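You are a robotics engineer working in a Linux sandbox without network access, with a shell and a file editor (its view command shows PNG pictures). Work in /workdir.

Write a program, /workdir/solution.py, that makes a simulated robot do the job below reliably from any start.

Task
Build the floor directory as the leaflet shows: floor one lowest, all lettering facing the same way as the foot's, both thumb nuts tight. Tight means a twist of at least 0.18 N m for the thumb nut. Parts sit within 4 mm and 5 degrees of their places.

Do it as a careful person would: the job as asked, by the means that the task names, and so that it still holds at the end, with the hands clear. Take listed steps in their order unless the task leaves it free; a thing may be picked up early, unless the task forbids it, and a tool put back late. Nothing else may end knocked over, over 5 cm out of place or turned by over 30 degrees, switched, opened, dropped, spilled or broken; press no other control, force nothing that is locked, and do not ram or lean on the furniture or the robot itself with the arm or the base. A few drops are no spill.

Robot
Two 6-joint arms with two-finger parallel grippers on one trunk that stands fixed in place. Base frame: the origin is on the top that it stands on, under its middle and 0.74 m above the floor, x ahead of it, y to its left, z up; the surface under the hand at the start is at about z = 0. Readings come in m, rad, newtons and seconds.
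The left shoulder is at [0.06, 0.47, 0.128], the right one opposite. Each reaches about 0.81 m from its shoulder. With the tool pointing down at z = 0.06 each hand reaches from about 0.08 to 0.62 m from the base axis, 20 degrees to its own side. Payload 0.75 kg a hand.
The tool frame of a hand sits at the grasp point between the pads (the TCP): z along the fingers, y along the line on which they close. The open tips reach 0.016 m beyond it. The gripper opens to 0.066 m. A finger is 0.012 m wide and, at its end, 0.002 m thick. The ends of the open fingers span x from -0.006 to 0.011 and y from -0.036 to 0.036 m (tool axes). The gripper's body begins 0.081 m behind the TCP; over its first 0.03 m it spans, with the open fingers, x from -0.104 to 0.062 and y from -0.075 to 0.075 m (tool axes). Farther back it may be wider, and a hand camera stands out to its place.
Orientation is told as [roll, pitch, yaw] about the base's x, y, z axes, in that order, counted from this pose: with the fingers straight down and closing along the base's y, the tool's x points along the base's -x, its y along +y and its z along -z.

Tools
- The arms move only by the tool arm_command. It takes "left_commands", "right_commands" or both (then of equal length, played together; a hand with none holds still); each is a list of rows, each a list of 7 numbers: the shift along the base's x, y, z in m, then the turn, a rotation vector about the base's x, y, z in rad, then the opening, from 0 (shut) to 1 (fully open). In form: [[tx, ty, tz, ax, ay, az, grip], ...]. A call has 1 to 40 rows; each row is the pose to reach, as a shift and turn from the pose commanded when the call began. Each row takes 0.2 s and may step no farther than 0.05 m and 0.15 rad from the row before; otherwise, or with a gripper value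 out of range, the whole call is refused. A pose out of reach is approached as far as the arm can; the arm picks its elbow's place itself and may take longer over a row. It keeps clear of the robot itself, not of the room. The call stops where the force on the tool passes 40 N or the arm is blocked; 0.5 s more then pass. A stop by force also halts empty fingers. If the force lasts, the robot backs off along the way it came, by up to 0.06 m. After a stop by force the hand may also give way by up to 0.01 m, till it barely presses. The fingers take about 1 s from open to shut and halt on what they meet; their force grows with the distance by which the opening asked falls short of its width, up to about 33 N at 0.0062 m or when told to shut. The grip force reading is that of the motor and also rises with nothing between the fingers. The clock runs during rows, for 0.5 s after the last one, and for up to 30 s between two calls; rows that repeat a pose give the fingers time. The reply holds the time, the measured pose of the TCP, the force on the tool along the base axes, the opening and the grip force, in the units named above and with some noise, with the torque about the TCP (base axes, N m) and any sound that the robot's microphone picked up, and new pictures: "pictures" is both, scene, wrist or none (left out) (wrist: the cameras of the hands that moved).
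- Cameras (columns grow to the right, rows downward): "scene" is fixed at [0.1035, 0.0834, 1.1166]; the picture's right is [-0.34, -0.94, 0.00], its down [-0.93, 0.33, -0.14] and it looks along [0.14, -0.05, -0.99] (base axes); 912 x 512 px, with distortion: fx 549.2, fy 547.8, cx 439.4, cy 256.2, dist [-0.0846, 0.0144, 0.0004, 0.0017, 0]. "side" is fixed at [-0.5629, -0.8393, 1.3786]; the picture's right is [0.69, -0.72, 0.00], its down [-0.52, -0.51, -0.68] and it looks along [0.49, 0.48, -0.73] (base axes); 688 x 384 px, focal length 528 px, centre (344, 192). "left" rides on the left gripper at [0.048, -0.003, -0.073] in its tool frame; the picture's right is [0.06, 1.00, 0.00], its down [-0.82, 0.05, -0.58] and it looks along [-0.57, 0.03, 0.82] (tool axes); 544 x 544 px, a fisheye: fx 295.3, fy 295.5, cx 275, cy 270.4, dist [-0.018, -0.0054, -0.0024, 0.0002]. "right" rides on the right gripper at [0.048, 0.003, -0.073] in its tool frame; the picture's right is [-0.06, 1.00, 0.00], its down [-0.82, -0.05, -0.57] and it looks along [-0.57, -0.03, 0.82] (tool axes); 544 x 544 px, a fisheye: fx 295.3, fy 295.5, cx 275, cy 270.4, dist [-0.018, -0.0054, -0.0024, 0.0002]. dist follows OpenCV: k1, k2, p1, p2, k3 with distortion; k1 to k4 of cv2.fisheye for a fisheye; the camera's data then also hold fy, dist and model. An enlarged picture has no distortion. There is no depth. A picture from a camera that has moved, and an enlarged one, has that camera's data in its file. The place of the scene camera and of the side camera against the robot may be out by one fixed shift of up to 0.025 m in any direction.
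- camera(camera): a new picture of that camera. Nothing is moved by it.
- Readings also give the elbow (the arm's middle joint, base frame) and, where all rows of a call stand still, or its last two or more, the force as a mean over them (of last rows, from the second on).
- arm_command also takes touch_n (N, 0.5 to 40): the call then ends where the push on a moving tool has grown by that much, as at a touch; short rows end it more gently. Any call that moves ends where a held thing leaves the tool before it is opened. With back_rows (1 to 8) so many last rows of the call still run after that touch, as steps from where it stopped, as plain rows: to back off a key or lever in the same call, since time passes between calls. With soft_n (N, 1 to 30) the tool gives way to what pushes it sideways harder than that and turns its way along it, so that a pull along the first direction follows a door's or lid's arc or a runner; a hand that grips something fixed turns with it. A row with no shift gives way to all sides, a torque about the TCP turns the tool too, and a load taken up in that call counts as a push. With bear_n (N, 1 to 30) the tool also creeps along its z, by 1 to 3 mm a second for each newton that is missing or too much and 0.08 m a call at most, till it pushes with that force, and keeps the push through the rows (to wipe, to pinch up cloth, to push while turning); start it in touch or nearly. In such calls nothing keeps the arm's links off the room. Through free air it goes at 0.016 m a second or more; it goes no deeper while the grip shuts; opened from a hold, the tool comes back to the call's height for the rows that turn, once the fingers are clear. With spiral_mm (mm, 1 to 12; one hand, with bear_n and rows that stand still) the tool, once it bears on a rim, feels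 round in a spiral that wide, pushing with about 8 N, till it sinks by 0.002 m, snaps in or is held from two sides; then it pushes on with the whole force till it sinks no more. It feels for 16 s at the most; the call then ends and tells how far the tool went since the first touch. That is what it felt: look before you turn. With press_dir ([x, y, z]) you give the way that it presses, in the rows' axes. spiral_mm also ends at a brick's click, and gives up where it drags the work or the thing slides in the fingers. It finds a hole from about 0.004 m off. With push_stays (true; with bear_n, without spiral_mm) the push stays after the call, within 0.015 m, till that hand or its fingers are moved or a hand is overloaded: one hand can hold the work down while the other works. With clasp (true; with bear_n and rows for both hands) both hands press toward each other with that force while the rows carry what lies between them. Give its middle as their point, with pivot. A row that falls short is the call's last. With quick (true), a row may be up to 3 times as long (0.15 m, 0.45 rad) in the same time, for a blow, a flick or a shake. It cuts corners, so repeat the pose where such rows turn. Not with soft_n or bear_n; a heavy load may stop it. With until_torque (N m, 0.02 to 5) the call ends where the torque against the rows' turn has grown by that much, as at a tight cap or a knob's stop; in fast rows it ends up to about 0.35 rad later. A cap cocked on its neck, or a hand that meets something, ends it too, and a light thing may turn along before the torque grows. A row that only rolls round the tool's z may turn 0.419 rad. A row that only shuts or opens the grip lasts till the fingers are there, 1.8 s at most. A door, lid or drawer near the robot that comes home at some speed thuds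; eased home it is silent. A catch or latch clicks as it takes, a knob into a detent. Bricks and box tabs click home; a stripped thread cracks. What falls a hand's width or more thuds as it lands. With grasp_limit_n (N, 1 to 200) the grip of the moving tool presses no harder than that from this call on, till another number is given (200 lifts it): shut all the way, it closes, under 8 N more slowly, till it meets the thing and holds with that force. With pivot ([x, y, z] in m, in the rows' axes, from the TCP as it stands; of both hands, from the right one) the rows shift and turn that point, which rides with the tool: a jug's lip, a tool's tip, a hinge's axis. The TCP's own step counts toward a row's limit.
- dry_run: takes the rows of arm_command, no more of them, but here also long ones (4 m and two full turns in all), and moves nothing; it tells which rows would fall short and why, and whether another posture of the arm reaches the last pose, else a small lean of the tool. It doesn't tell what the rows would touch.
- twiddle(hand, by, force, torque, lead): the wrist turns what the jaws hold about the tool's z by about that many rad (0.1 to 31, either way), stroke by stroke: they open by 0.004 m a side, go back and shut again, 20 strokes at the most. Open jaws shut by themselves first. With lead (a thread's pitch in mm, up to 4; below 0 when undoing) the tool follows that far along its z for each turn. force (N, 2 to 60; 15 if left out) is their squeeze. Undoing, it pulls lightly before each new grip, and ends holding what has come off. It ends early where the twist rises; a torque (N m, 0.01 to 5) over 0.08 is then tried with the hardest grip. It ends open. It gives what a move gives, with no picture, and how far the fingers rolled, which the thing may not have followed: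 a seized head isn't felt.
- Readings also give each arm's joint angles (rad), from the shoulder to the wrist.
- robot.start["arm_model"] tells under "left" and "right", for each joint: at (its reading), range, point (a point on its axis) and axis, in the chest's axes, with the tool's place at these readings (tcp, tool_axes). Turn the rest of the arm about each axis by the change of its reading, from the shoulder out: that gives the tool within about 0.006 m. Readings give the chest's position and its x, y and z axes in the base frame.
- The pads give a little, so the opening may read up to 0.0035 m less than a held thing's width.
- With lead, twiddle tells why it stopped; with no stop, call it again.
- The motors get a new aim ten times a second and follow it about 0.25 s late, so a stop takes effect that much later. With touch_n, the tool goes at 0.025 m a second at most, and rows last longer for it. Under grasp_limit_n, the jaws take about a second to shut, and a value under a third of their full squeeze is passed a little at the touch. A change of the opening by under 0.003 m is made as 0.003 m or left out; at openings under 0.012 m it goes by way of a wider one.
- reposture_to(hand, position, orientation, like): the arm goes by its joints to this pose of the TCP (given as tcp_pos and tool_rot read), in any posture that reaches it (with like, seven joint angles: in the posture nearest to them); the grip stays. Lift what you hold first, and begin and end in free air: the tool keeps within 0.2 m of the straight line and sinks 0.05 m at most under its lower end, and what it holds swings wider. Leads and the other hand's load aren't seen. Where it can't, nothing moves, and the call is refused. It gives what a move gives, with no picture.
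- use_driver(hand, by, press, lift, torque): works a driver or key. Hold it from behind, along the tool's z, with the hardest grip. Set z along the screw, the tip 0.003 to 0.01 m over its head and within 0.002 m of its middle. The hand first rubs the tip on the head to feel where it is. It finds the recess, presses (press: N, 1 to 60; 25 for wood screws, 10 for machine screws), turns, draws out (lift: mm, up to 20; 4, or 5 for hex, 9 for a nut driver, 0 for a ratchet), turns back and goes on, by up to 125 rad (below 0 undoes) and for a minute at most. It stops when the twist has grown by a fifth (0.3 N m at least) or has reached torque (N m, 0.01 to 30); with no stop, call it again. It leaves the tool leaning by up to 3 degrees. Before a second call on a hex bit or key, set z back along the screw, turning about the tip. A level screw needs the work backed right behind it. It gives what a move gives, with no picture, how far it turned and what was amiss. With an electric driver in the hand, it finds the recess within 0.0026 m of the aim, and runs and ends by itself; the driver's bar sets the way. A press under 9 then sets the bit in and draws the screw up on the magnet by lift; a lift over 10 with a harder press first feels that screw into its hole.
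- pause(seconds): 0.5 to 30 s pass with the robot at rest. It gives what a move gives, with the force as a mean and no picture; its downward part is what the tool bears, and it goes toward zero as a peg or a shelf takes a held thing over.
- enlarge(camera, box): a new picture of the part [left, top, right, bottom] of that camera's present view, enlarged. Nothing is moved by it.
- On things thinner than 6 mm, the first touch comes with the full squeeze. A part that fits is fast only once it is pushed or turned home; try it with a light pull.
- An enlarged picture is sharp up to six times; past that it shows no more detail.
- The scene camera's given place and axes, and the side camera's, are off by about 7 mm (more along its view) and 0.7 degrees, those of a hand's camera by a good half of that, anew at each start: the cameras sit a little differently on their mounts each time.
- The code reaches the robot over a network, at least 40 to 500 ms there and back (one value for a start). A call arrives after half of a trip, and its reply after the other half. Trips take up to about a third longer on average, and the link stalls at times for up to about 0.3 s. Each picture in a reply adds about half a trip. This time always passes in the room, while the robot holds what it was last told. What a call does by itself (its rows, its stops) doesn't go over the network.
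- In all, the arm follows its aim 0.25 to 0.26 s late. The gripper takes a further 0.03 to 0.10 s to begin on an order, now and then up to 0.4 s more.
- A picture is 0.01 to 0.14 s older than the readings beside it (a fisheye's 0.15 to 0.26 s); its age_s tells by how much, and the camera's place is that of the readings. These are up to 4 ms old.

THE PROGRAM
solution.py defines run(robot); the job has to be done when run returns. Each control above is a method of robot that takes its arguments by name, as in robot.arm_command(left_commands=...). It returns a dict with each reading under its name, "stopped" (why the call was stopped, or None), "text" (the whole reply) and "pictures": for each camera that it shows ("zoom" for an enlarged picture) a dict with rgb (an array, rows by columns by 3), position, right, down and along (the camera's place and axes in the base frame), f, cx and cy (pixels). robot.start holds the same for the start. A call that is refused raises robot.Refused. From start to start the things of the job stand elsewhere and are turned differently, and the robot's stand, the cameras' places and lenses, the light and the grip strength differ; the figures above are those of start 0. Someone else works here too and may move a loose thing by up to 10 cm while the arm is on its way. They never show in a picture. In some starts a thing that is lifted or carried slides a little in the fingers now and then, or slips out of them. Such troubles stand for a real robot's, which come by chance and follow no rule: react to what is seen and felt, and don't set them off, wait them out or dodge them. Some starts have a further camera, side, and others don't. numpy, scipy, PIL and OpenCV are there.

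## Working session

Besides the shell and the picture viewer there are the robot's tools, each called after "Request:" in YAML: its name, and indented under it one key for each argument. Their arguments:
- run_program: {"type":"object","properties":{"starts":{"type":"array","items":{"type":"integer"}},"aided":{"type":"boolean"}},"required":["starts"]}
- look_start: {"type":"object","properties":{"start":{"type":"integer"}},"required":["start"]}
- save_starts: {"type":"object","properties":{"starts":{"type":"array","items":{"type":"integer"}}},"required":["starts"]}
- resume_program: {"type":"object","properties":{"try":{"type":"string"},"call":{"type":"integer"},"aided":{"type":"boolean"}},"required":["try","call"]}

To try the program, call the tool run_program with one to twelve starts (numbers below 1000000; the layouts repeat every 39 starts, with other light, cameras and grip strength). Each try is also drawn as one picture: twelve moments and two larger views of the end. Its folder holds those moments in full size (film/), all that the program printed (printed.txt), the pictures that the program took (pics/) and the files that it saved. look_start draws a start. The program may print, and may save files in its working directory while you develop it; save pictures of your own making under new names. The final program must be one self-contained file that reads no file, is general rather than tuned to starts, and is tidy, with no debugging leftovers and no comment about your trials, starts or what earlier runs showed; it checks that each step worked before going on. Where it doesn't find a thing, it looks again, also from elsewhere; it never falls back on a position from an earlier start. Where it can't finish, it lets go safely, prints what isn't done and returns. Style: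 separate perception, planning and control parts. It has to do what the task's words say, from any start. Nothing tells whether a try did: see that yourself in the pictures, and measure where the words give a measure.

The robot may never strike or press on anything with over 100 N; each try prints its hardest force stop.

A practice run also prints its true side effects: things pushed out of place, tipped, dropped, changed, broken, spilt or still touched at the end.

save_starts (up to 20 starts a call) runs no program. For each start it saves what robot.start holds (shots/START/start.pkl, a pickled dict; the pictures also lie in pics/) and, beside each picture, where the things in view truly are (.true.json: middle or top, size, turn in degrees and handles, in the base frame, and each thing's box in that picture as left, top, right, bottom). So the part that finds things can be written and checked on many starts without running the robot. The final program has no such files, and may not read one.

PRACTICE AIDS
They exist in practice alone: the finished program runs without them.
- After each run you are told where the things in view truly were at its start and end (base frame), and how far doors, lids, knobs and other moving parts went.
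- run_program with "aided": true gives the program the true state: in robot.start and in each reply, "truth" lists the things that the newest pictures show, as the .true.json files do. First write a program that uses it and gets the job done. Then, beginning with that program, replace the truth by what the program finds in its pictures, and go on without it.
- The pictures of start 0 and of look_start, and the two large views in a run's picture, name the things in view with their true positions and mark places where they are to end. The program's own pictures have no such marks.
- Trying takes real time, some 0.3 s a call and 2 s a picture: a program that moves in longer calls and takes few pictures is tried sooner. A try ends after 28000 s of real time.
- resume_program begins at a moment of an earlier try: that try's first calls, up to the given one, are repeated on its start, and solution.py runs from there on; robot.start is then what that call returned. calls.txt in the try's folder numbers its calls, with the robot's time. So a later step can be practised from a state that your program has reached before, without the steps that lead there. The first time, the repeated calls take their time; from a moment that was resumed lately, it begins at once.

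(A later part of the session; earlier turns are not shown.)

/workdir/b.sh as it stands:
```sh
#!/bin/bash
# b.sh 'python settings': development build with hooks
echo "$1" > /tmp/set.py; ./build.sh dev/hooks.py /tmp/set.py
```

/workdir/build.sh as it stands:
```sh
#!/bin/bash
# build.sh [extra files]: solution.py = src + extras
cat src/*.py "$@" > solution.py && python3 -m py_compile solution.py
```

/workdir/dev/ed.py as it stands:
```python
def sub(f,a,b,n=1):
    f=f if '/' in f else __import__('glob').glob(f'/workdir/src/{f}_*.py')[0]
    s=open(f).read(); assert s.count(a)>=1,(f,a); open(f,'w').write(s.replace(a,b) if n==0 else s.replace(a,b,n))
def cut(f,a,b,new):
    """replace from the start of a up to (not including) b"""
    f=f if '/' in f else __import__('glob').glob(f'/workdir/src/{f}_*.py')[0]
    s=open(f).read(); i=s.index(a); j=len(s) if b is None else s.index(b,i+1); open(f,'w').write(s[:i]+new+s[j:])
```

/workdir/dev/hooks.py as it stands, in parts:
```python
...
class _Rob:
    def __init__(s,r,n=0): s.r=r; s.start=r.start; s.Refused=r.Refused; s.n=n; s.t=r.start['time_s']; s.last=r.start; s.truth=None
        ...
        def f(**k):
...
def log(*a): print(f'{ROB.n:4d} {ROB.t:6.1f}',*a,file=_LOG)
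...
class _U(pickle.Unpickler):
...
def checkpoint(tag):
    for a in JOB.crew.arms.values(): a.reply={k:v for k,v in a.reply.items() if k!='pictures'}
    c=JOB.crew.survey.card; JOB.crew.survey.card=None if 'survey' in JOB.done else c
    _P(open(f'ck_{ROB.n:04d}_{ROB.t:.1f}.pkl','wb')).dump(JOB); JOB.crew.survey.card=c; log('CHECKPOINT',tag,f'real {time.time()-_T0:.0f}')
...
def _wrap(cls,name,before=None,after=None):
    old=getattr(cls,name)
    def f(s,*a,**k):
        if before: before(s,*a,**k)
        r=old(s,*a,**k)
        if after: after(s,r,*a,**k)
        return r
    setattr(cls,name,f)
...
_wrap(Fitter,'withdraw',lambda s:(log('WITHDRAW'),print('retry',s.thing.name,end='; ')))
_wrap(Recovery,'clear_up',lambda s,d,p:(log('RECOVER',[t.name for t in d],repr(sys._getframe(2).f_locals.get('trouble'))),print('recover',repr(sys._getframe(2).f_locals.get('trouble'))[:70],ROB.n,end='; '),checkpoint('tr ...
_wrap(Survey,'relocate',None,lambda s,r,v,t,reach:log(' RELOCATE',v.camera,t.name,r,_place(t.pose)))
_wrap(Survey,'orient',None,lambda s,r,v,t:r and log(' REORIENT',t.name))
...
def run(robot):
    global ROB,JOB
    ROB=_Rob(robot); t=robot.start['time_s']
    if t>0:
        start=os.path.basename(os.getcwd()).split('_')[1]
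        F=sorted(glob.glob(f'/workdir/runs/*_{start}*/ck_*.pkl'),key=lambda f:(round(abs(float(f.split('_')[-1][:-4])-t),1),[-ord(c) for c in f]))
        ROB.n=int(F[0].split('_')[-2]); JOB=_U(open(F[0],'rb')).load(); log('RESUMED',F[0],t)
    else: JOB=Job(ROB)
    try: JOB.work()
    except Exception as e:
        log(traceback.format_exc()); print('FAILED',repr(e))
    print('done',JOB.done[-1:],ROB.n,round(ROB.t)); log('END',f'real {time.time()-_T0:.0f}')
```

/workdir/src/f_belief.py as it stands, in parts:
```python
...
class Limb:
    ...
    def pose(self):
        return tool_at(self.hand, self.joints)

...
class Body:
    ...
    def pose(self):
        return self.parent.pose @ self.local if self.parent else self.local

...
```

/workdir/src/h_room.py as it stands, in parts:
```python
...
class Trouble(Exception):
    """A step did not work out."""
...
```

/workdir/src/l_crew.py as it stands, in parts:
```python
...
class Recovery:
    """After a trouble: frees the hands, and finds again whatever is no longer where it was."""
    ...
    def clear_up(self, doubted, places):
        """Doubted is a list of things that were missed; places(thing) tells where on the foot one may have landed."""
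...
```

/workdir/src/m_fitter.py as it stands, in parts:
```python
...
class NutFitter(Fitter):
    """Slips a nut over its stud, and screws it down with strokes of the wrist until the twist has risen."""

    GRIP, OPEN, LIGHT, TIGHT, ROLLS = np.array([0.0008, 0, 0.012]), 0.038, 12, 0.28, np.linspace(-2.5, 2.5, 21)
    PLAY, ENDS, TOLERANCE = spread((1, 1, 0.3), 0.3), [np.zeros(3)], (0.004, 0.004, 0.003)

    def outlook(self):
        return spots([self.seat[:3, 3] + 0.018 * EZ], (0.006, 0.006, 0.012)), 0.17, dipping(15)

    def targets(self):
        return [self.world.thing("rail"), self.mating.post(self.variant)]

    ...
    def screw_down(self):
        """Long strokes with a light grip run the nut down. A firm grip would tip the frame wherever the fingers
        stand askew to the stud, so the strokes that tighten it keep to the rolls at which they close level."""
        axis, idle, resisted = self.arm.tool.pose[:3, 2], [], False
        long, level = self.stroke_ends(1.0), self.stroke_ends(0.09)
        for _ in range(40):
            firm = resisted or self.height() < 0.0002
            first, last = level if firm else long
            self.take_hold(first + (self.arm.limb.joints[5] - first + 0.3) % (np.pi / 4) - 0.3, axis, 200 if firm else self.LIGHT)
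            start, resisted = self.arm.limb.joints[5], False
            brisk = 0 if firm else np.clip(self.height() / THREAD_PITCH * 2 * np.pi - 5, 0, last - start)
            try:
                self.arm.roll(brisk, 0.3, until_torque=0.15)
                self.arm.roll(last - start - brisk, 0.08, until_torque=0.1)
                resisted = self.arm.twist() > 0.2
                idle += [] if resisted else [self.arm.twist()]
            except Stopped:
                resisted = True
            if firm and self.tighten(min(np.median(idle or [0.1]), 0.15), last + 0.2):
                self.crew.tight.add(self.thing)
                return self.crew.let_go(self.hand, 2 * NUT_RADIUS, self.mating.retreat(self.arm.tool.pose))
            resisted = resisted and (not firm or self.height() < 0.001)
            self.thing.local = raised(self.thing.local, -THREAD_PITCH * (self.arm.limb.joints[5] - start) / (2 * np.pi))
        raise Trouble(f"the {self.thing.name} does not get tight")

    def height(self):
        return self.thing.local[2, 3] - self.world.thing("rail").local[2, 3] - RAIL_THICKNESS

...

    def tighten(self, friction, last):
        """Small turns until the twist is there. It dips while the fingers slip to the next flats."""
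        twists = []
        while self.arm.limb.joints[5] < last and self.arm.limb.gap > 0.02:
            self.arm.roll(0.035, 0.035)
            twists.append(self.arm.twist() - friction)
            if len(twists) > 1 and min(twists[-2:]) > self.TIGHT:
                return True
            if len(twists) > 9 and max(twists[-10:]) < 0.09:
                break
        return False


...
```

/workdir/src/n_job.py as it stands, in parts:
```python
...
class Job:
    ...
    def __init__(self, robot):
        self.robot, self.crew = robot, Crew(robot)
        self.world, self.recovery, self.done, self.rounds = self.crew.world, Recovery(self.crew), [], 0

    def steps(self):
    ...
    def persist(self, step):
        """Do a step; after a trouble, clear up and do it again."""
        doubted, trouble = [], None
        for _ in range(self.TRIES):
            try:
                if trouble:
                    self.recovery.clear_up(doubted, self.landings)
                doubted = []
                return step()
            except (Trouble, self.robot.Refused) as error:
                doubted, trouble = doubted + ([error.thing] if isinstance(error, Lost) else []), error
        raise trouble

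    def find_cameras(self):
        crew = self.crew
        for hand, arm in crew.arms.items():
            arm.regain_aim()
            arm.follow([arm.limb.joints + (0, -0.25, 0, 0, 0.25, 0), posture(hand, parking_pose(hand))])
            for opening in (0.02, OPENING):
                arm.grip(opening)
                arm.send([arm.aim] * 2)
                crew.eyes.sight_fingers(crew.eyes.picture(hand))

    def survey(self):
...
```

```bash
cd /workdir && PYTHONPATH=dev python3 - <<'E'
from ed import *
cut('n','        doubted, trouble = [], None','    def find_cameras','''        for tries_left in reversed(range(self.TRIES)):
            try:
                if self.doubted is not None:
                    self.recovery.clear_up(self.doubted, self.landings)
                    self.doubted = None
                return step()
            except (Trouble, self.robot.Refused) as error:
                self.doubted = (self.doubted or []) + ([error.thing] if isinstance(error, Lost) else [])
                if not tries_left:
                    raise

''')
sub('n','''        self.world, self.recovery, self.done, self.rounds = self.crew.world, Recovery(self.crew), [], 0
''','''        self.world, self.recovery = self.crew.world, Recovery(self.crew)
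        self.done, self.doubted, self.rounds = [], None, 0
''')
h='dev/hooks.py'
cut(h,"_wrap(Recovery,'clear_up'","_wrap(Survey,'relocate'","""_LAST=['']
def _tinit(s,m): Exception.__init__(s,m); _LAST[0]=m; log('TROUBLE',m,[f.name for f in traceback.extract_stack()[-9:-1] if f.name not in ('f','__init__')])
Trouble.__init__=_tinit
_wrap(Recovery,'clear_up',lambda s,d,p:(log('RECOVER',[t.name for t in d]),print('recover',_LAST[0][:60],ROB.n,end='; '),checkpoint('trouble')),lambda s,r,*a:log('RECOVERED'))
""")
sub(h,"    else: JOB=Job(ROB)\n","""    else: JOB=Job(ROB)
    if not hasattr(JOB,'recovery'):
        JOB.robot=ROB; JOB.recovery=Recovery(JOB.crew); JOB.doubted=None; JOB.crew.tight=set(); JOB.crew.survey.astray=set(); JOB.done+=['cameras','inspection']
""")
E
./b.sh ''
```

```text
(no output)
```

Request:
resume_program:
  try: "runs/019_start2"
  call: 535
  aided: true

```text
start 2: the program ran to its end; ended at 1209 s after 202 calls; force stops 0; side effects: none; picture: runs/021_start2/film.png
truly, at the start (base frame, m): grooved post middle [0.243, -0.298, 0.123], turned 142.0 degrees; grooved post middle [0.2, -0.353, 0.123], turned -128.0 degrees; top rail middle [0.43, -0.309, 0.01], turned 82.0 degrees; floor slat middle [0.28, 0.247, 0.019], turned -88.0 degrees; floor slat middle [0.19, 0.244, 0.019], turned -88.0 degrees; floor slat middle [0.34, 0.249, 0.019], turned -88.0 degrees; floor slat middle [0.22, 0.245, 0.019], turned -88.0 degrees; floor slat middle [0.16, 0.243, 0.019], turned -88.0 degrees; floor slat middle [0.31, 0.248, 0.019], turned -88.0 degrees; floor slat middle [0.25, 0.246, 0.019], turned -88.0 degrees; welcome plate middle [0.37, 0.25, 0.029], turned -88.0 degrees; thumb nut middle [0.174, -0.094,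 0.009], turned 55.0 degrees; thumb nut middle [0.16, -0.034, 0.009], turned -13.0 degrees; sign foot middle [0.33, -0.07, 0.018], turned -90.0 degrees; slat holder middle [0.265, 0.246, 0.007], turned -88.0 degrees; post holder middle [0.221, -0.326, 0.015], turned -128.0 degrees
truly, at the end (base frame, m): grooved post middle [0.33, -0.178, 0.125], turned 90.0 degrees; grooved post middle [0.33, 0.038, 0.125], turned -91.0 degrees; top rail middle [0.33, -0.069, 0.229], turned -90.0 degrees; floor slat middle [0.33, -0.069, 0.049], turned -90.0 degrees; floor slat middle [0.33, -0.07, 0.075], turned -90.0 degrees; floor slat middle [0.33, -0.07, 0.101], turned -90.0 degrees; floor slat middle [0.33, -0.07, 0.127], turned -90.0 degrees; floor slat middle [0.33, -0.07, 0.153], turned -90.0 degrees; floor slat middle [0.33, -0.07, 0.179], turned -90.0 degrees; floor slat middle [0.33, -0.07, 0.205], turned -90.0 degrees; welcome plate middle [0.33, -0.069, 0.252], turned -90.0 degrees; thumb nut middle [0.33, 0.038, 0.238], turned 64.0 degrees; thumb nut middle [0.33, -0.178, 0.238], turned 23.0 degrees; post holder middle [0.221, -0.326, 0.015], turned -128.0 degrees
done ['last look'] 737 1209
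```

```bash
cd /workdir; grep -v "  fit\|measured\|travel\|slide" runs/021_start2/log.txt | cut -c1-170 | tail -48
```

```text
 644 1060.5  roll 1.77 q6 -0.482 lag 0.003 twist 0.05 gap 24.6 [332.4  43.8 235.8] [([0.33, 0.04, 0.239], -96.0), ([0.33, -0.177, 0.238], 23.0)]
 656 1077.4  hold [ 1.   0.7 12.1] height 0.6 tilt 9.8 force 200 [331.2  43.4 239.7]
 657 1081.5  roll 0.70 q6 0.606 lag 0.016 twist 0.13 gap 24.2 [329.7  43.5 238.7] [([0.327, 0.038, 0.239], 157.0), ([0.328, -0.178, 0.239], 24.0)]
 658 1082.3  roll 0.04 q6 0.645 lag 0.012 twist 0.15 gap 24.2 [329.6  43.4 238.6] [([0.327, 0.038, 0.239], 155.0), ([0.328, -0.178, 0.239], 24.0)]
 659 1083.1  roll 0.04 q6 0.678 lag 0.014 twist 0.13 gap 24.6 [329.6  43.4 238.6] [([0.327, 0.038, 0.239], 153.0), ([0.328, -0.178, 0.239], 24.0)]
 660 1083.9  roll 0.04 q6 0.715 lag 0.012 twist 0.17 gap 24.6 [329.7  43.3 238.5] [([0.327, 0.038, 0.239], 151.0), ([0.328, -0.178, 0.239], 24.0)]
 661 1084.8  roll 0.04 q6 0.754 lag 0.008 twist 0.13 gap 24.6 [329.7  43.3 238.5] [([0.327, 0.038, 0.239], 148.0), ([0.328, -0.178, 0.239], 24.0)]
 662 1085.6  roll 0.04 q6 0.786 lag 0.010 twist 0.11 gap 24.6 [329.8  43.3 238.4] [([0.327, 0.038, 0.239], 147.0), ([0.328, -0.178, 0.239], 24.0)]
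 663 1086.4  roll 0.04 q6 0.820 lag 0.012 twist 0.13 gap 24.6 [329.8  43.3 238.3] [([0.327, 0.037, 0.239], 145.0), ([0.328, -0.178, 0.239], 23.0)]
 673 1098.1  hold [ 0.4 -0.2 11.2] height 0.5 tilt 9.5 force 12 [331.1  42.4 238.7]
 678 1107.5  roll 0.80 q6 -0.371 lag 0.015 twist 0.00 gap 37.4 [329.2  45.2 253. ] [([0.33, 0.038, 0.238], 78.0), ([0.33, -0.178, 0.238], 23.0)]
 685 1115.0  hold [ 0.8  0.2 11.5] height 0.3 tilt 9.6 force 200 [331.3  43.1 238.7]
 687 1116.9  roll 0.04 q6 -0.321 lag 0.035 twist 0.20 gap 24.2 [332.5  43.  238.9] [([0.331, 0.038, 0.238], 75.0), ([0.331, -0.178, 0.238], 23.0)]
 688 1117.7  roll 0.04 q6 -0.288 lag 0.037 twist 0.30 gap 24.2 [332.3  43.1 238.9] [([0.331, 0.038, 0.238], 73.0), ([0.33, -0.178, 0.238], 23.0)]
 689 1118.6  roll 0.04 q6 -0.252 lag 0.036 twist 0.31 gap 24.2 [331.8  43.1 238.8] [([0.33, 0.038, 0.238], 71.0), ([0.33, -0.178, 0.238], 23.0)]
 690 1119.4  roll 0.04 q6 -0.223 lag 0.042 twist 0.35 gap 24.2 [331.6  42.9 239. ] [([0.33, 0.038, 0.238], 70.0), ([0.33, -0.178, 0.238], 23.0)]
 691 1120.2  roll 0.04 q6 -0.188 lag 0.042 twist 0.32 gap 24.2 [331.1  43.2 238.9] [([0.33, 0.038, 0.238], 68.0), ([0.329, -0.178, 0.238], 23.0)]
 692 1121.1  roll 0.04 q6 -0.155 lag 0.044 twist 0.40 gap 24.2 [330.8  43.3 239. ] [([0.329, 0.038, 0.238], 66.0), ([0.329, -0.178, 0.238], 23.0)]
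 693 1122.0  roll 0.04 q6 -0.123 lag 0.047 twist 0.40 gap 24.2 [330.6  43.3 238.9] [([0.329, 0.038, 0.238], 65.0), ([0.329, -0.178, 0.239], 23.0)]
 696 1124.5 CHECKPOINT after second nut real 440
 696 1124.5 STEP plate
 696 1124.5 CLOSE_ON left plate pad[-5.7  0.  33. ] z[0.67, 0.0, -0.74] x[0.7, -0.0, 0.7]
 704 1139.8  held pad[-4.7  0.  32.7] z[0.67, 0.0, -0.74] x[0.7, 0.0, 0.7] gap 5.1
 706 1141.8 BROUGHT ('left', array([ 1, -1,  0]))
 706 1141.8 CHECKPOINT brought real 463
 712 1156.9   ink plate - 3 - - 3 246 - -
 716 1163.4  hover True [-0.4  0.1 -0.8 -0.4 -0.4 -0.8] F [-1.4  0.5  0.1]
 718 1163.4   worst rail [-0.3 -0.1  0.6]
 726 1176.8  off [ 0.1 -0.3  0.6  0.1 -0.4 -0.6]
 729 1180.9 CHECKPOINT after plate real 537
 729 1180.9 STEP last look
 733 1194.2   CATCHUP foot False
 736 1204.0   CATCHUP foot False
 737 1209.1  FINAL blue [  0.6   0.6 140.1] [-0.3 -0.1 -0.1]
 737 1209.1  FINAL orange [ 0.2  0.7 61.9] [ 0.7  0.  -0. ]
 737 1209.1  FINAL green [  0.3   0.5 114.3] [-0.1  0.  -0.1]
 737 1209.1  FINAL grey [  0.2   0.4 192.4] [-0.3  0.1 -0.1]
 737 1209.1  FINAL red [-0.2  0.7 36.2] [ 0.3  0.  -0.1]
 737 1209.1  FINAL purple [  0.5   0.7 166.2] [ 0.3  0.1 -0.1]
 737 1209.1  FINAL yellow [-0.2  0.3 88.4] [ 0.1 -0.  -0.1]
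 737 1209.1  FINAL plate [  0.1   1.  229.6] [ 0.8  0.  -0.1]
 737 1209.1  FINAL rail [ -0.4   0.9 219.5] [  -0.2   -0.9 -179.9]
 737 1209.1  FINAL first nut [107.9   1.6 229.6] [  0.8   0.3 -30. ]
 737 1209.1  FINAL second nut [-107.9   -0.6  229.8] [ -0.6   0.1 -60. ]
 737 1209.1  FINAL first post [108.    0.1   8.3] [  -0.3   -0.1 -179.8]
 737 1209.1  FINAL second post [-107.9    0.1    8.1] [-0.  -0.2 -0.7]
 737 1209.1 CHECKPOINT after last look real 567
 737 1209.1 END real 567
```

```bash
cd /workdir && PYTHONPATH=dev python3 - <<'E'
from ed import *
sub('m','''        axis, idle, resisted = self.arm.tool.pose[:3, 2], [], False
''','''        axis, idle, resisted, wanted = self.arm.tool.pose[:3, 2], [], False, self.TIGHT
''')
sub('m','''            if firm and self.tighten(min(np.median(idle or [0.1]), 0.15), last + 0.2):
''','''            if firm and self.tighten(np.clip(np.median(idle or [0.1]), 0.08, 0.15), wanted, last + 0.2):
''')
sub('m','''            resisted = resisted and (not firm or self.height() < 0.001)
''','''            wanted = max(wanted - 0.02 * (firm and resisted), 0.22)
            resisted = resisted and (not firm or self.height() < 0.001)
''')
sub('m','''def tighten(self, friction, last):''','''def tighten(self, friction, wanted, last):''')
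sub('m','min(twists[-2:]) > self.TIGHT','min(twists[-2:]) > wanted')
sub('m','12, 0.28,','12, 0.29,')
E
./b.sh ''
```

```text
(no output)
```

Request:
run_program:
  starts: [100,101,102,103,104,105,106,107,108,109,110,111]

```text
start 100: the program ran to its end; ended at 757 s after 436 calls; force stops 0; side effects: none; picture: runs/022_start100/film.png
truly, at the start (base frame, m): grooved post middle [0.311, -0.322, 0.123], turned 151.0 degrees; grooved post middle [0.278, -0.383, 0.123], turned -119.0 degrees; top rail middle [0.532, -0.335, 0.01], turned 123.0 degrees; floor slat middle [0.305, 0.268, 0.019], turned -72.0 degrees; floor slat middle [0.22, 0.24, 0.019], turned -72.0 degrees; floor slat middle [0.362, 0.287, 0.019], turned -72.0 degrees; floor slat middle [0.248, 0.25, 0.019], turned -72.0 degrees; floor slat middle [0.191, 0.231, 0.019], turned -72.0 degrees; floor slat middle [0.334, 0.277, 0.019], turned -72.0 degrees; floor slat middle [0.277, 0.259, 0.019], turned -72.0 degrees; welcome plate middle [0.391, 0.296, 0.029], turned -72.0 degrees; thumb nut middle [0.253, -0.239, 0.009], turned 89.0 degrees; thumb nut middle [0.419, -0.067, 0.009], turned 10.0 degrees; sign foot middle [0.33, -0.07, 0.018], turned -90.0 degrees; slat holder middle [0.291, 0.264, 0.007], turned -72.0 degrees; leaflet middle [0.601, 0.029, 0.133], turned -85.0 degrees
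truly, at the end (base frame, m): grooved post middle [0.33, -0.178, 0.125], turned 90.0 degrees; grooved post middle [0.33, 0.038, 0.125], turned -90.0 degrees; top rail middle [0.532, -0.335, 0.01], turned 123.0 degrees; floor slat middle [0.33, -0.07, 0.049], turned -90.0 degrees; floor slat middle [0.33, -0.069, 0.075], turned -90.0 degrees; floor slat middle [0.33, -0.071, 0.101], turned -90.0 degrees; floor slat middle [0.248, 0.25, 0.019], turned -72.0 degrees; floor slat middle [0.191, 0.231, 0.019], turned -72.0 degrees; floor slat middle [0.333, 0.278, 0.019], turned -72.0 degrees; floor slat middle [0.276, 0.259, 0.019], turned -72.0 degrees; welcome plate middle [0.39, 0.296, 0.029], turned -72.0 degrees; thumb nut middle [0.253, -0.239, 0.009], turned 89.0 degrees; thumb nut middle [0.419, -0.067, 0.009], turned 10.0 degrees; slat holder middle [0.291, 0.264, 0.007], turned -72.0 degrees; post holder middle [0.295, -0.352, 0.015], turned -119.0 degrees
retry red; retry orange; retry yellow; recover the green is not where it should be 336; recover the green is not where it should be 356; recover the green is not where it should be 376; recover the green is not where it should be 396; recover the green is not where it should be 416; FAILED Lost('the green is not where it should be')
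done ['yellow'] 436 756

start 101: the program ran to its end; ended at 1612 s after 866 calls; force stops 0; side effects: none; picture: runs/022_start101/film.png
truly, at the start (base frame, m): grooved post middle [0.143, -0.218, 0.123], turned -153.0 degrees; grooved post middle [0.175, -0.28, 0.123], turned -63.0 degrees; top rail middle [0.478, -0.199, 0.01], turned 102.0 degrees; floor slat middle [0.327, 0.337, 0.019], turned -120.0 degrees; floor slat middle [0.249, 0.382, 0.019], turned -120.0 degrees; floor slat middle [0.379, 0.307, 0.019], turned -120.0 degrees; floor slat middle [0.275, 0.367, 0.019], turned -120.0 degrees; floor slat middle [0.223, 0.397, 0.019], turned -120.0 degrees; floor slat middle [0.353, 0.322, 0.019], turned -120.0 degrees; floor slat middle [0.301, 0.352, 0.019], turned -120.0 degrees; welcome plate middle [0.405, 0.292, 0.029], turned -120.0 degrees; thumb nut middle [0.424, -0.036, 0.009], turned 149.0 degrees; thumb nut middle [0.164, -0.092, 0.009], turned 123.0 degrees; slat holder middle [0.314, 0.345, 0.007], turned -120.0 degrees; post holder middle [0.159, -0.249, 0.015], turned -63.0 degrees; sign foot middle [0.33, 0.03, 0.018], turned -90.0 degrees
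truly, at the end (base frame, m): grooved post middle [0.33, -0.079, 0.125], turned 89.0 degrees; grooved post middle [0.33, 0.138, 0.125], turned -90.0 degrees; top rail middle [0.33, 0.03, 0.23], turned 90.0 degrees; floor slat middle [0.33, 0.029, 0.049], turned -90.0 degrees; floor slat middle [0.33, 0.03, 0.075], turned -90.0 degrees; floor slat middle [0.33, 0.03, 0.101], turned -90.0 degrees; floor slat middle [0.33, 0.03, 0.127], turned -90.0 degrees; floor slat middle [0.33, 0.03, 0.153], turned -90.0 degrees; floor slat middle [0.329, 0.03, 0.179], turned -90.0 degrees; floor slat middle [0.329, 0.03, 0.205], turned -90.0 degrees; welcome plate middle [0.329, 0.031, 0.252], turned -90.0 degrees; thumb nut middle [0.33, -0.079, 0.239], turned 71.0 degrees; thumb nut middle [0.33, 0.139, 0.238], turned 35.0 degrees; slat holder middle [0.311, 0.346, 0.007], turned -120.0 degrees
retry orange; retry orange; retry orange; retry green; retry blue; retry grey; done ['last look'] 866 1612

start 102: the program ran to its end; ended at 1240 s after 794 calls; force stops 0; side effects: none; picture: runs/022_start102/film.png
truly, at the start (base frame, m): grooved post middle [0.239, -0.226, 0.123], turned 170.0 degrees; grooved post middle [0.226, -0.295, 0.123], turned -100.0 degrees; top rail middle [0.408, -0.24, 0.01], turned -80.0 degrees; floor slat middle [0.196, 0.249, 0.019], turned -80.0 degrees; floor slat middle [0.108, 0.234, 0.019], turned -80.0 degrees; floor slat middle [0.255, 0.259, 0.019], turned -80.0 degrees; floor slat middle [0.137, 0.239, 0.019], turned -80.0 degrees; floor slat middle [0.078, 0.229, 0.019], turned -80.0 degrees; floor slat middle [0.226, 0.254, 0.019], turned -80.0 degrees; floor slat middle [0.167, 0.244, 0.019],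 turned -80.0 degrees; welcome plate middle [0.285, 0.264, 0.029], turned -80.0 degrees; thumb nut middle [0.086, -0.145, 0.009], turned -88.0 degrees; thumb nut middle [0.426, 0.078, 0.009], turned 57.0 degrees; slat holder middle [0.181, 0.246, 0.007], turned -80.0 degrees; post holder middle [0.232, -0.26, 0.015], turned -100.0 degrees; leaflet middle [0.573, -0.006, 0.133], turned -90.0 degrees
truly, at the end (base frame, m): grooved post middle [0.28, -0.128, 0.125], turned 89.0 degrees; grooved post middle [0.28, 0.088, 0.125], turned -91.0 degrees; top rail middle [0.279, -0.021, 0.229], turned 90.0 degrees; floor slat middle [0.28, -0.019, 0.049], turned -90.0 degrees; floor slat middle [0.28, -0.02, 0.075], turned -90.0 degrees; floor slat middle [0.28, -0.02, 0.101], turned -90.0 degrees; floor slat middle [0.28, -0.02, 0.127], turned -90.0 degrees; floor slat middle [0.28, -0.02, 0.153], turned -90.0 degrees; floor slat middle [0.28, -0.02, 0.179], turned -90.0 degrees; floor slat middle [0.28, -0.02, 0.205], turned -90.0 degrees; welcome plate middle [0.279, -0.021, 0.252], turned -90.0 degrees; thumb nut middle [0.28, -0.128, 0.238], turned 86.0 degrees; thumb nut middle [0.28, 0.088, 0.238], turned 134.0 degrees; post holder middle [0.232, -0.26, 0.015], turned -100.0 degrees
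recover no free way for the left arm 78; retry orange; done ['last look'] 794 1240

start 103: the program ran to its end; ended at 1824 s after 937 calls; force stops 0; side effects: none; picture: runs/022_start103/film.png
truly, at the start (base frame, m): grooved post middle [0.279, -0.329, 0.123], turned 155.0 degrees; grooved post middle [0.249, -0.392, 0.123], turned -115.0 degrees; top rail middle [0.432, -0.244, 0.01], turned -87.0 degrees; floor slat middle [0.342, 0.238, 0.019], turned -114.0 degrees; floor slat middle [0.26, 0.274, 0.019], turned -114.0 degrees; floor slat middle [0.397, 0.213, 0.019], turned -114.0 degrees; floor slat middle [0.287, 0.262, 0.019], turned -114.0 degrees; floor slat middle [0.233, 0.286, 0.019], turned -114.0 degrees; floor slat middle [0.37, 0.226, 0.019], turned -114.0 degrees; floor slat middle [0.315, 0.25, 0.019], turned -114.0 degrees; welcome plate middle [0.425, 0.201, 0.029], turned -114.0 degrees; thumb nut middle [0.131, -0.227, 0.009], turned 99.0 degrees; thumb nut middle [0.374, -0.431, 0.009], turned -122.0 degrees; sign foot middle [0.33, -0.07, 0.018], turned -90.0 degrees; slat holder middle [0.329, 0.244, 0.007], turned -114.0 degrees; post holder middle [0.264, -0.36, 0.015], turned -115.0 degrees
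truly, at the end (base frame, m): grooved post middle [0.33, -0.178, 0.125], turned 89.0 degrees; grooved post middle [0.33, 0.038, 0.125], turned -90.0 degrees; top rail middle [0.33, -0.07, 0.229], turned -90.0 degrees; floor slat middle [0.33, -0.07, 0.049], turned -90.0 degrees; floor slat middle [0.33, -0.07, 0.075], turned -90.0 degrees; floor slat middle [0.33, -0.07, 0.101], turned -90.0 degrees; floor slat middle [0.33, -0.07, 0.127], turned -90.0 degrees; floor slat middle [0.33, -0.071, 0.153], turned -90.0 degrees; floor slat middle [0.33, -0.071, 0.179], turned -90.0 degrees; floor slat middle [0.33, -0.07, 0.205], turned -90.0 degrees; welcome plate middle [0.33, -0.071, 0.252], turned -90.0 degrees; thumb nut middle [0.33, 0.037, 0.238], turned 138.0 degrees; thumb nut middle [0.33, -0.178, 0.238], turned -138.0 degrees; post holder middle [0.264, -0.36, 0.015], turned -115.0 degrees; slat holder middle [0.324, 0.245, 0.007], turned -113.0 degrees
retry orange; retry orange; retry yellow; retry yellow; recover the first nut is not where it should be 556; done ['last look'] 937 1824

start 104: the program ran to its end; ended at 1317 s after 827 calls; force stops 0; side effects: none; picture: runs/022_start104/film.png
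truly, at the start (base frame, m): grooved post middle [0.154, -0.227, 0.123], turned 151.0 degrees; grooved post middle [0.12, -0.289, 0.123], turned -119.0 degrees; top rail middle [0.404, -0.236, 0.01], turned -92.0 degrees; floor slat middle [0.219, 0.268, 0.019], turned -77.0 degrees; floor slat middle [0.132, 0.247, 0.019], turned -77.0 degrees; floor slat middle [0.278, 0.282, 0.019], turned -77.0 degrees; floor slat middle [0.161, 0.254, 0.019], turned -77.0 degrees; floor slat middle [0.102, 0.24, 0.019], turned -77.0 degrees; floor slat middle [0.248, 0.275, 0.019], turned -77.0 degrees; floor slat middle [0.19, 0.261, 0.019], turned -77.0 degrees; welcome plate middle [0.307, 0.289, 0.029], turned -77.0 degrees; thumb nut middle [0.338, -0.245, 0.009], turned -113.0 degrees; thumb nut middle [0.478, -0.29, 0.009], turned 89.0 degrees; sign foot middle [0.28, -0.02, 0.018], turned -90.0 degrees; slat holder middle [0.205, 0.265, 0.007], turned -77.0 degrees; leaflet middle [0.569, 0.081, 0.133], turned -97.0 degrees
truly, at the end (base frame, m): grooved post middle [0.28, -0.128, 0.125], turned 89.0 degrees; grooved post middle [0.28, 0.088, 0.125], turned -91.0 degrees; top rail middle [0.28, -0.021, 0.23], turned 90.0 degrees; floor slat middle [0.28, -0.021, 0.049], turned -90.0 degrees; floor slat middle [0.28, -0.02, 0.075], turned -90.0 degrees; floor slat middle [0.28, -0.02, 0.101], turned -90.0 degrees; floor slat middle [0.28, -0.02, 0.127], turned -90.0 degrees; floor slat middle [0.28, -0.02, 0.153], turned -90.0 degrees; floor slat middle [0.28, -0.02, 0.179], turned -90.0 degrees; floor slat middle [0.28, -0.02, 0.205], turned -90.0 degrees; welcome plate middle [0.279, -0.022, 0.252], turned -90.0 degrees; thumb nut middle [0.28, 0.088, 0.238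], turned -161.0 degrees; thumb nut middle [0.28, -0.128, 0.238], turned 150.0 degrees
retry yellow; recover the second nut is not where it should be 635; done ['last look'] 827 1317

start 105: the program ran to its end; ended at 1765 s after 1062 calls; force stops 0; side effects: none; picture: runs/022_start105/film.png
truly, at the start (base frame, m): grooved post middle [0.274, -0.307, 0.123], turned 168.0 degrees; grooved post middle [0.26, -0.376, 0.123], turned -102.0 degrees; top rail middle [0.408, -0.373, 0.01], turned -100.0 degrees; floor slat middle [0.396, 0.232, 0.019], turned -99.0 degrees; floor slat middle [0.308, 0.246, 0.019], turned -99.0 degrees; floor slat middle [0.456, 0.222, 0.019], turned -99.0 degrees; floor slat middle [0.337, 0.241, 0.019], turned -99.0 degrees; floor slat middle [0.278, 0.251, 0.019], turned -99.0 degrees; floor slat middle [0.426, 0.227, 0.019], turned -99.0 degrees; floor slat middle [0.367, 0.236, 0.019], turned -99.0 degrees; welcome plate middle [0.485, 0.218, 0.029], turned -99.0 degrees; thumb nut middle [0.177, -0.129, 0.009], turned -55.0 degrees; thumb nut middle [0.1, -0.159, 0.009], turned -171.0 degrees; sign foot middle [0.33, -0.07, 0.018], turned -90.0 degrees; slat holder middle [0.382, 0.234, 0.007], turned -99.0 degrees; post holder middle [0.267, -0.341, 0.015], turned -102.0 degrees
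truly, at the end (base frame, m): grooved post middle [0.33, -0.178, 0.125], turned 89.0 degrees; grooved post middle [0.33, 0.038, 0.125], turned -91.0 degrees; top rail middle [0.329, -0.071, 0.229], turned 90.0 degrees; floor slat middle [0.33, -0.069, 0.049], turned -90.0 degrees; floor slat middle [0.33, -0.07, 0.075], turned -90.0 degrees; floor slat middle [0.33, -0.069, 0.101], turned -90.0 degrees; floor slat middle [0.33, -0.069, 0.127], turned -90.0 degrees; floor slat middle [0.33, -0.069, 0.153], turned -90.0 degrees; floor slat middle [0.33, -0.069, 0.179], turned -90.0 degrees; floor slat middle [0.33, -0.069, 0.205], turned -90.0 degrees; welcome plate middle [0.329, -0.07, 0.252], turned -90.0 degrees; thumb nut middle [0.33, 0.038, 0.238], turned 18.0 degrees; thumb nut middle [0.33, -0.178, 0.238], turned -162.0 degrees; post holder middle [0.267, -0.341, 0.015], turned -102.0 degrees
retry orange; retry orange; retry orange; retry orange; retry orange; recover the orange does not go into its place 279; retry orange; retry green; retry green; retry green; retry green; retry grey; done ['last look'] 1062 1765

start 106: the program ran to its end; ended at 630 s after 368 calls; force stops 0; side effects: none; picture: runs/022_start106/film.png
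truly, at the start (base frame, m): grooved post middle [0.292, -0.325, 0.123], turned -144.0 degrees; grooved post middle [0.333, -0.381, 0.123], turned -54.0 degrees; top rail middle [0.46, -0.302, 0.01], turned 93.0 degrees; floor slat middle [0.276, 0.221, 0.019], turned -101.0 degrees; floor slat middle [0.188, 0.239, 0.019], turned -101.0 degrees; floor slat middle [0.335, 0.209, 0.019], turned -101.0 degrees; floor slat middle [0.218, 0.233, 0.019], turned -101.0 degrees; floor slat middle [0.159, 0.244, 0.019], turned -101.0 degrees; floor slat middle [0.306, 0.215, 0.019], turned -101.0 degrees; floor slat middle [0.247, 0.227, 0.019], turned -101.0 degrees; welcome plate middle [0.365, 0.203, 0.029], turned -101.0 degrees; thumb nut middle [0.073, -0.093, 0.009], turned -166.0 degrees; thumb nut middle [0.535, -0.355, 0.009], turned -93.0 degrees; sign foot middle [0.33, -0.07, 0.018], turned -90.0 degrees; slat holder middle [0.262, 0.224, 0.007], turned -101.0 degrees; post holder middle [0.312, -0.353, 0.015], turned -54.0 degrees
truly, at the end (base frame, m): grooved post middle [0.33, -0.178, 0.125], turned 90.0 degrees; grooved post middle [0.33, 0.038, 0.125], turned -90.0 degrees; top rail middle [0.46, -0.302, 0.01], turned 93.0 degrees; floor slat middle [0.33, -0.069, 0.049], turned -90.0 degrees; floor slat middle [0.33, -0.07, 0.075], turned -90.0 degrees; floor slat middle [0.33, 0.194, 0.019], turned -101.0 degrees; floor slat middle [0.216, 0.232, 0.019], turned -101.0 degrees; floor slat middle [0.158, 0.244, 0.019], turned -101.0 degrees; floor slat middle [0.305, 0.215, 0.019], turned -101.0 degrees; floor slat middle [0.246, 0.226, 0.019], turned -101.0 degrees; welcome plate middle [0.363, 0.203, 0.029], turned -101.0 degrees; thumb nut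 middle [0.073, -0.093, 0.009], turned -166.0 degrees; thumb nut middle [0.535, -0.355, 0.009], turned -93.0 degrees; slat holder middle [0.26, 0.224, 0.007], turned -101.0 degrees; post holder middle [0.312, -0.353, 0.015], turned -54.0 degrees; sign foot middle [0.33, -0.07, 0.018], turned -90.0 degrees
retry orange; recover the yellow is not where it should be 242; recover the yellow is not where it should be 262; recover the yellow is not where it should be 288; recover the yellow is not where it should be 326; recover the yellow is not where it should be 348; FAILED Lost('the yellow is not where it should be')
done ['orange'] 368 630

start 107: the program ran to its end; ended at 1417 s after 795 calls; force stops 0; side effects: none; picture: runs/022_start107/film.png
truly, at the start (base frame, m): grooved post middle [0.219, -0.301, 0.123], turned -147.0 degrees; grooved post middle [0.257, -0.36, 0.123], turned -57.0 degrees; top rail middle [0.415, -0.272, 0.01], turned -89.0 degrees; floor slat middle [0.287, 0.28, 0.019], turned -92.0 degrees; floor slat middle [0.197, 0.283, 0.019], turned -92.0 degrees; floor slat middle [0.347, 0.278, 0.019], turned -92.0 degrees; floor slat middle [0.227, 0.282, 0.019], turned -92.0 degrees; floor slat middle [0.167, 0.284, 0.019], turned -92.0 degrees; floor slat middle [0.317, 0.279, 0.019], turned -92.0 degrees; floor slat middle [0.257, 0.281, 0.019], turned -92.0 degrees; welcome plate middle [0.377, 0.277, 0.029], turned -92.0 degrees; thumb nut middle [0.419, -0.047, 0.009], turned 26.0 degrees; thumb nut middle [0.357, -0.348, 0.009], turned -37.0 degrees; sign foot middle [0.28, -0.02, 0.018], turned -90.0 degrees; slat holder middle [0.272, 0.281, 0.007], turned -92.0 degrees; post holder middle [0.238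, -0.331, 0.015], turned -57.0 degrees
truly, at the end (base frame, m): grooved post middle [0.28, -0.128, 0.125], turned 90.0 degrees; grooved post middle [0.28, 0.088, 0.125], turned -91.0 degrees; top rail middle [0.28, -0.019, 0.229], turned 90.0 degrees; floor slat middle [0.28, -0.02, 0.049], turned -90.0 degrees; floor slat middle [0.28, -0.02, 0.075], turned -90.0 degrees; floor slat middle [0.28, -0.02, 0.101], turned -90.0 degrees; floor slat middle [0.28, -0.02, 0.127], turned -90.0 degrees; floor slat middle [0.28, -0.02, 0.153], turned -90.0 degrees; floor slat middle [0.28, -0.02, 0.179], turned -90.0 degrees; floor slat middle [0.28, -0.02, 0.205], turned -90.0 degrees; welcome plate middle [0.281, -0.02, 0.252], turned -90.0 degrees; thumb nut middle [0.28, -0.128, 0.238], turned -63.0 degrees; thumb nut middle [0.28, 0.088, 0.238], turned -155.0 degrees; post holder middle [0.238, -0.331, 0.015], turned -57.0 degrees; slat holder middle [0.27, 0.281, 0.007], turned -92.0 degrees
recover no free way for the left arm 85; retry green; done ['last look'] 795 1417

start 108: the program ran to its end; ended at 743 s after 431 calls; force stops 0; side effects: sign slat4 is still touched; picture: runs/022_start108/film.png
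truly, at the start (base frame, m): grooved post middle [0.145, -0.247, 0.123], turned 171.0 degrees; grooved post middle [0.134, -0.316, 0.123], turned -99.0 degrees; top rail middle [0.484, -0.409, 0.01], turned -90.0 degrees; floor slat middle [0.264, 0.195, 0.019], turned -70.0 degrees; floor slat middle [0.179, 0.164, 0.019], turned -70.0 degrees; floor slat middle [0.32, 0.215, 0.019], turned -70.0 degrees; floor slat middle [0.207, 0.174, 0.019], turned -70.0 degrees; floor slat middle [0.151, 0.154, 0.019], turned -70.0 degrees; floor slat middle [0.292, 0.205, 0.019], turned -70.0 degrees; floor slat middle [0.235, 0.184, 0.019], turned -70.0 degrees; welcome plate middle [0.348, 0.226, 0.029], turned -70.0 degrees; thumb nut middle [0.427, -0.108, 0.009], turned -131.0 degrees; thumb nut middle [0.412, -0.381, 0.009], turned -150.0 degrees; sign foot middle [0.33, -0.12, 0.018], turned -90.0 degrees; slat holder middle [0.25, 0.19, 0.007], turned -70.0 degrees; post holder middle [0.139, -0.282, 0.015], turned -99.0 degrees
truly, at the end (base frame, m): grooved post middle [0.33, -0.228, 0.125], turned 90.0 degrees; grooved post middle [0.33, -0.011, 0.125], turned -90.0 degrees; top rail middle [0.484, -0.409, 0.01], turned -90.0 degrees; floor slat middle [0.33, -0.12, 0.049], turned -90.0 degrees; floor slat middle [0.33, -0.119, 0.075], turned -90.0 degrees; floor slat middle [0.33, -0.12, 0.101], turned -90.0 degrees; floor slat middle [0.214, 0.071, 0.298], turned -45.0 degrees; floor slat middle [0.115, 0.177, 0.019], turned -80.0 degrees; floor slat middle [0.262, 0.204, 0.019], turned -80.0 degrees; floor slat middle [0.203, 0.193, 0.019], turned -80.0 degrees; welcome plate middle [0.321, 0.215, 0.029], turned -80.0 degrees; thumb nut middle [0.427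, -0.108, 0.009], turned -131.0 degrees; thumb nut middle [0.412, -0.381, 0.009], turned -150.0 degrees; sign foot middle [0.33, -0.12, 0.018], turned -90.0 degrees; slat holder middle [0.217, 0.196, 0.007], turned -80.0 degrees; post holder middle [0.139, -0.282, 0.015], turned -99.0 degrees
retry red; retry orange; retry orange; recover the green is not where it should be 341; recover the green is not where it should be 359; recover the green is not where it should be 377; recover the green is not where it should be 395; recover the green is not where it should be 413; FAILED Lost('the green is not where it should be')
done ['yellow'] 431 742

start 109: the program ran to its end; ended at 951 s after 514 calls; force stops 0; side effects: none; picture: runs/022_start109/film.png
truly, at the start (base frame, m): grooved post middle [0.275, -0.36, 0.123], turned -166.0 degrees; grooved post middle [0.292, -0.427, 0.123], turned -76.0 degrees; top rail middle [0.501, -0.324, 0.01], turned -61.0 degrees; floor slat middle [0.316, 0.237, 0.019], turned -103.0 degrees; floor slat middle [0.229, 0.258, 0.019], turned -103.0 degrees; floor slat middle [0.375, 0.224, 0.019], turned -103.0 degrees; floor slat middle [0.258, 0.251, 0.019], turned -103.0 degrees; floor slat middle [0.2, 0.265, 0.019], turned -103.0 degrees; floor slat middle [0.346, 0.231, 0.019], turned -103.0 degrees; floor slat middle [0.287, 0.244, 0.019], turned -103.0 degrees; welcome plate middle [0.404, 0.217, 0.029], turned -103.0 degrees; thumb nut middle [0.44, -0.057, 0.009], turned 157.0 degrees; thumb nut middle [0.347, -0.28, 0.009], turned -57.0 degrees; sign foot middle [0.33, -0.07, 0.018], turned -90.0 degrees; slat holder middle [0.302, 0.241, 0.007], turned -103.0 degrees; leaflet middle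 [0.592, 0.059, 0.133], turned -87.0 degrees
truly, at the end (base frame, m): grooved post middle [0.31, -0.113, 0.125], turned 75.0 degrees; grooved post middle [0.368, 0.1, 0.125], turned -105.0 degrees; top rail middle [0.501, -0.324, 0.01], turned -61.0 degrees; floor slat middle [0.339, -0.005, 0.049], turned -105.0 degrees; floor slat middle [0.339, -0.006, 0.075], turned -105.0 degrees; floor slat middle [0.339, -0.006, 0.101], turned -105.0 degrees; floor slat middle [0.339, -0.007, 0.127], turned -105.0 degrees; floor slat middle [0.336, -0.009, 0.153], turned -104.0 degrees; floor slat middle [0.168, 0.164, 0.003], turned -21.0 degrees; floor slat middle [0.277, 0.247, 0.019], turned -102.0 degrees; welcome plate middle [0.395, 0.222, 0.029], turned -102.0 degrees; thumb nut middle [0.44, -0.057, 0.009], turned 157.0 degrees; thumb nut middle [0.347, -0.28, 0.009], turned -57.0 degrees; slat holder middle [0.292, 0.244, 0.007], turned -102.0 degrees; sign foot middle [0.339, -0.007, 0.018], turned -105.0 degrees; post holder middle [0.284, -0.393, 0.015], turned -76.0 degrees
retry purple; retry purple; recover out of the left arm's reach 409; retry purple; recover out of the left arm's reach 440; recover the purple is not where it should be 451; recover the purple is not where it should be 472; recover the purple is not where it should be 493; FAILED Lost('the purple is not where it should be')
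done ['blue'] 514 951

start 110: the program ran to its end; ended at 1485 s after 834 calls; force stops 0; side effects: none; picture: runs/022_start110/film.png
truly, at the start (base frame, m): grooved post middle [0.118, -0.193, 0.123], turned -146.0 degrees; grooved post middle [0.157, -0.251, 0.123], turned -56.0 degrees; top rail middle [0.428, -0.305, 0.01], turned -171.0 degrees; floor slat middle [0.381, 0.308, 0.019], turned -89.0 degrees; floor slat middle [0.291, 0.307, 0.019], turned -89.0 degrees; floor slat middle [0.441, 0.309, 0.019], turned -89.0 degrees; floor slat middle [0.321, 0.308, 0.019], turned -89.0 degrees; floor slat middle [0.261, 0.307, 0.019], turned -89.0 degrees; floor slat middle [0.411, 0.309, 0.019], turned -89.0 degrees; floor slat middle [0.351, 0.308, 0.019], turned -89.0 degrees; welcome plate middle [0.471, 0.309, 0.029], turned -89.0 degrees; thumb nut middle [0.345, -0.184, 0.009], turned -152.0 degrees; thumb nut middle [0.223, -0.406, 0.009], turned -98.0 degrees; slat holder middle [0.366, 0.308, 0.007], turned -89.0 degrees; sign foot middle [0.33, 0.03, 0.018], turned -90.0 degrees; post holder middle [0.137, -0.222, 0.015], turned -56.0 degrees
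truly, at the end (base frame, m): grooved post middle [0.33, -0.078, 0.125], turned 90.0 degrees; grooved post middle [0.33, 0.138, 0.125], turned -91.0 degrees; top rail middle [0.33, 0.03, 0.229], turned 90.0 degrees; floor slat middle [0.33, 0.029, 0.049], turned -90.0 degrees; floor slat middle [0.33, 0.03, 0.075], turned -90.0 degrees; floor slat middle [0.33, 0.03, 0.101], turned -90.0 degrees; floor slat middle [0.33, 0.03, 0.127], turned -90.0 degrees; floor slat middle [0.33, 0.03, 0.153], turned -90.0 degrees; floor slat middle [0.33, 0.03, 0.179], turned -90.0 degrees; floor slat middle [0.33, 0.03, 0.205], turned -90.0 degrees; welcome plate middle [0.33, 0.029, 0.252], turned -90.0 degrees; thumb nut middle [0.33, -0.078, 0.238], turned -179.0 degrees; thumb nut middle [0.33, 0.138, 0.238], turned -172.0 degrees; slat holder middle [0.366, 0.308, 0.007], turned -89.0 degrees
retry orange; retry orange; retry green; retry green; done ['last look'] 834 1484

start 111: the program ran to its end; ended at 435 s after 159 calls; force stops 0; side effects: none; picture: runs/022_start111/film.png
truly, at the start (base frame, m): grooved post middle [0.232, -0.387, 0.123], turned -172.0 degrees; grooved post middle [0.243, -0.466, 0.123], turned -82.0 degrees; top rail middle [0.344, -0.413, 0.01], turned 102.0 degrees; floor slat middle [0.281, 0.234, 0.019], turned -76.0 degrees; floor slat middle [0.194, 0.212, 0.019], turned -76.0 degrees; floor slat middle [0.339, 0.249, 0.019], turned -76.0 degrees; floor slat middle [0.223, 0.219, 0.019], turned -76.0 degrees; floor slat middle [0.165, 0.204, 0.019], turned -76.0 degrees; floor slat middle [0.31, 0.241, 0.019], turned -76.0 degrees; floor slat middle [0.252, 0.226, 0.019], turned -76.0 degrees; welcome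 plate middle [0.368, 0.256, 0.029], turned -76.0 degrees; thumb nut middle [0.378, -0.001, 0.009], turned 110.0 degrees; thumb nut middle [0.423, -0.173, 0.009], turned 77.0 degrees; sign foot middle [0.28, -0.12, 0.018], turned -90.0 degrees; leaflet middle [0.568, -0.139, 0.133], turned -92.0 degrees; slat holder middle [0.266, 0.23, 0.007], turned -76.0 degrees
truly, at the end (base frame, m): grooved post middle [0.28, -0.228, 0.125], turned 90.0 degrees; grooved post middle [0.244, -0.457, 0.123], turned -83.0 degrees; top rail middle [0.344, -0.413, 0.01], turned 102.0 degrees; floor slat middle [0.281, 0.234, 0.019], turned -76.0 degrees; floor slat middle [0.194, 0.212, 0.019], turned -76.0 degrees; floor slat middle [0.339, 0.249, 0.019], turned -76.0 degrees; floor slat middle [0.223, 0.219, 0.019], turned -76.0 degrees; floor slat middle [0.165, 0.204, 0.019], turned -76.0 degrees; floor slat middle [0.31, 0.241, 0.019], turned -76.0 degrees; floor slat middle [0.252, 0.226, 0.019], turned -76.0 degrees; welcome plate middle [0.368, 0.256, 0.029], turned -76.0 degrees; thumb nut middle [0.378, -0.001, 0.009], turned 110.0 degrees; thumb nut middle [0.423, -0.173, 0.009], turned 77.0 degrees; post holder middle [0.24, -0.422, 0.015], turned -83.0 degrees
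recover the holder is not where it should be 40; recover the holder is not where it should be 55; recover the second post is not where it should be 110; recover no way to pick up the second post 135; recover no way to pick up the second post 141; recover no way to pick up the second post 147; recover no way to pick up the second post 153; FAILED Trouble('no way to pick up the second post')
done ['first post'] 159 434
```

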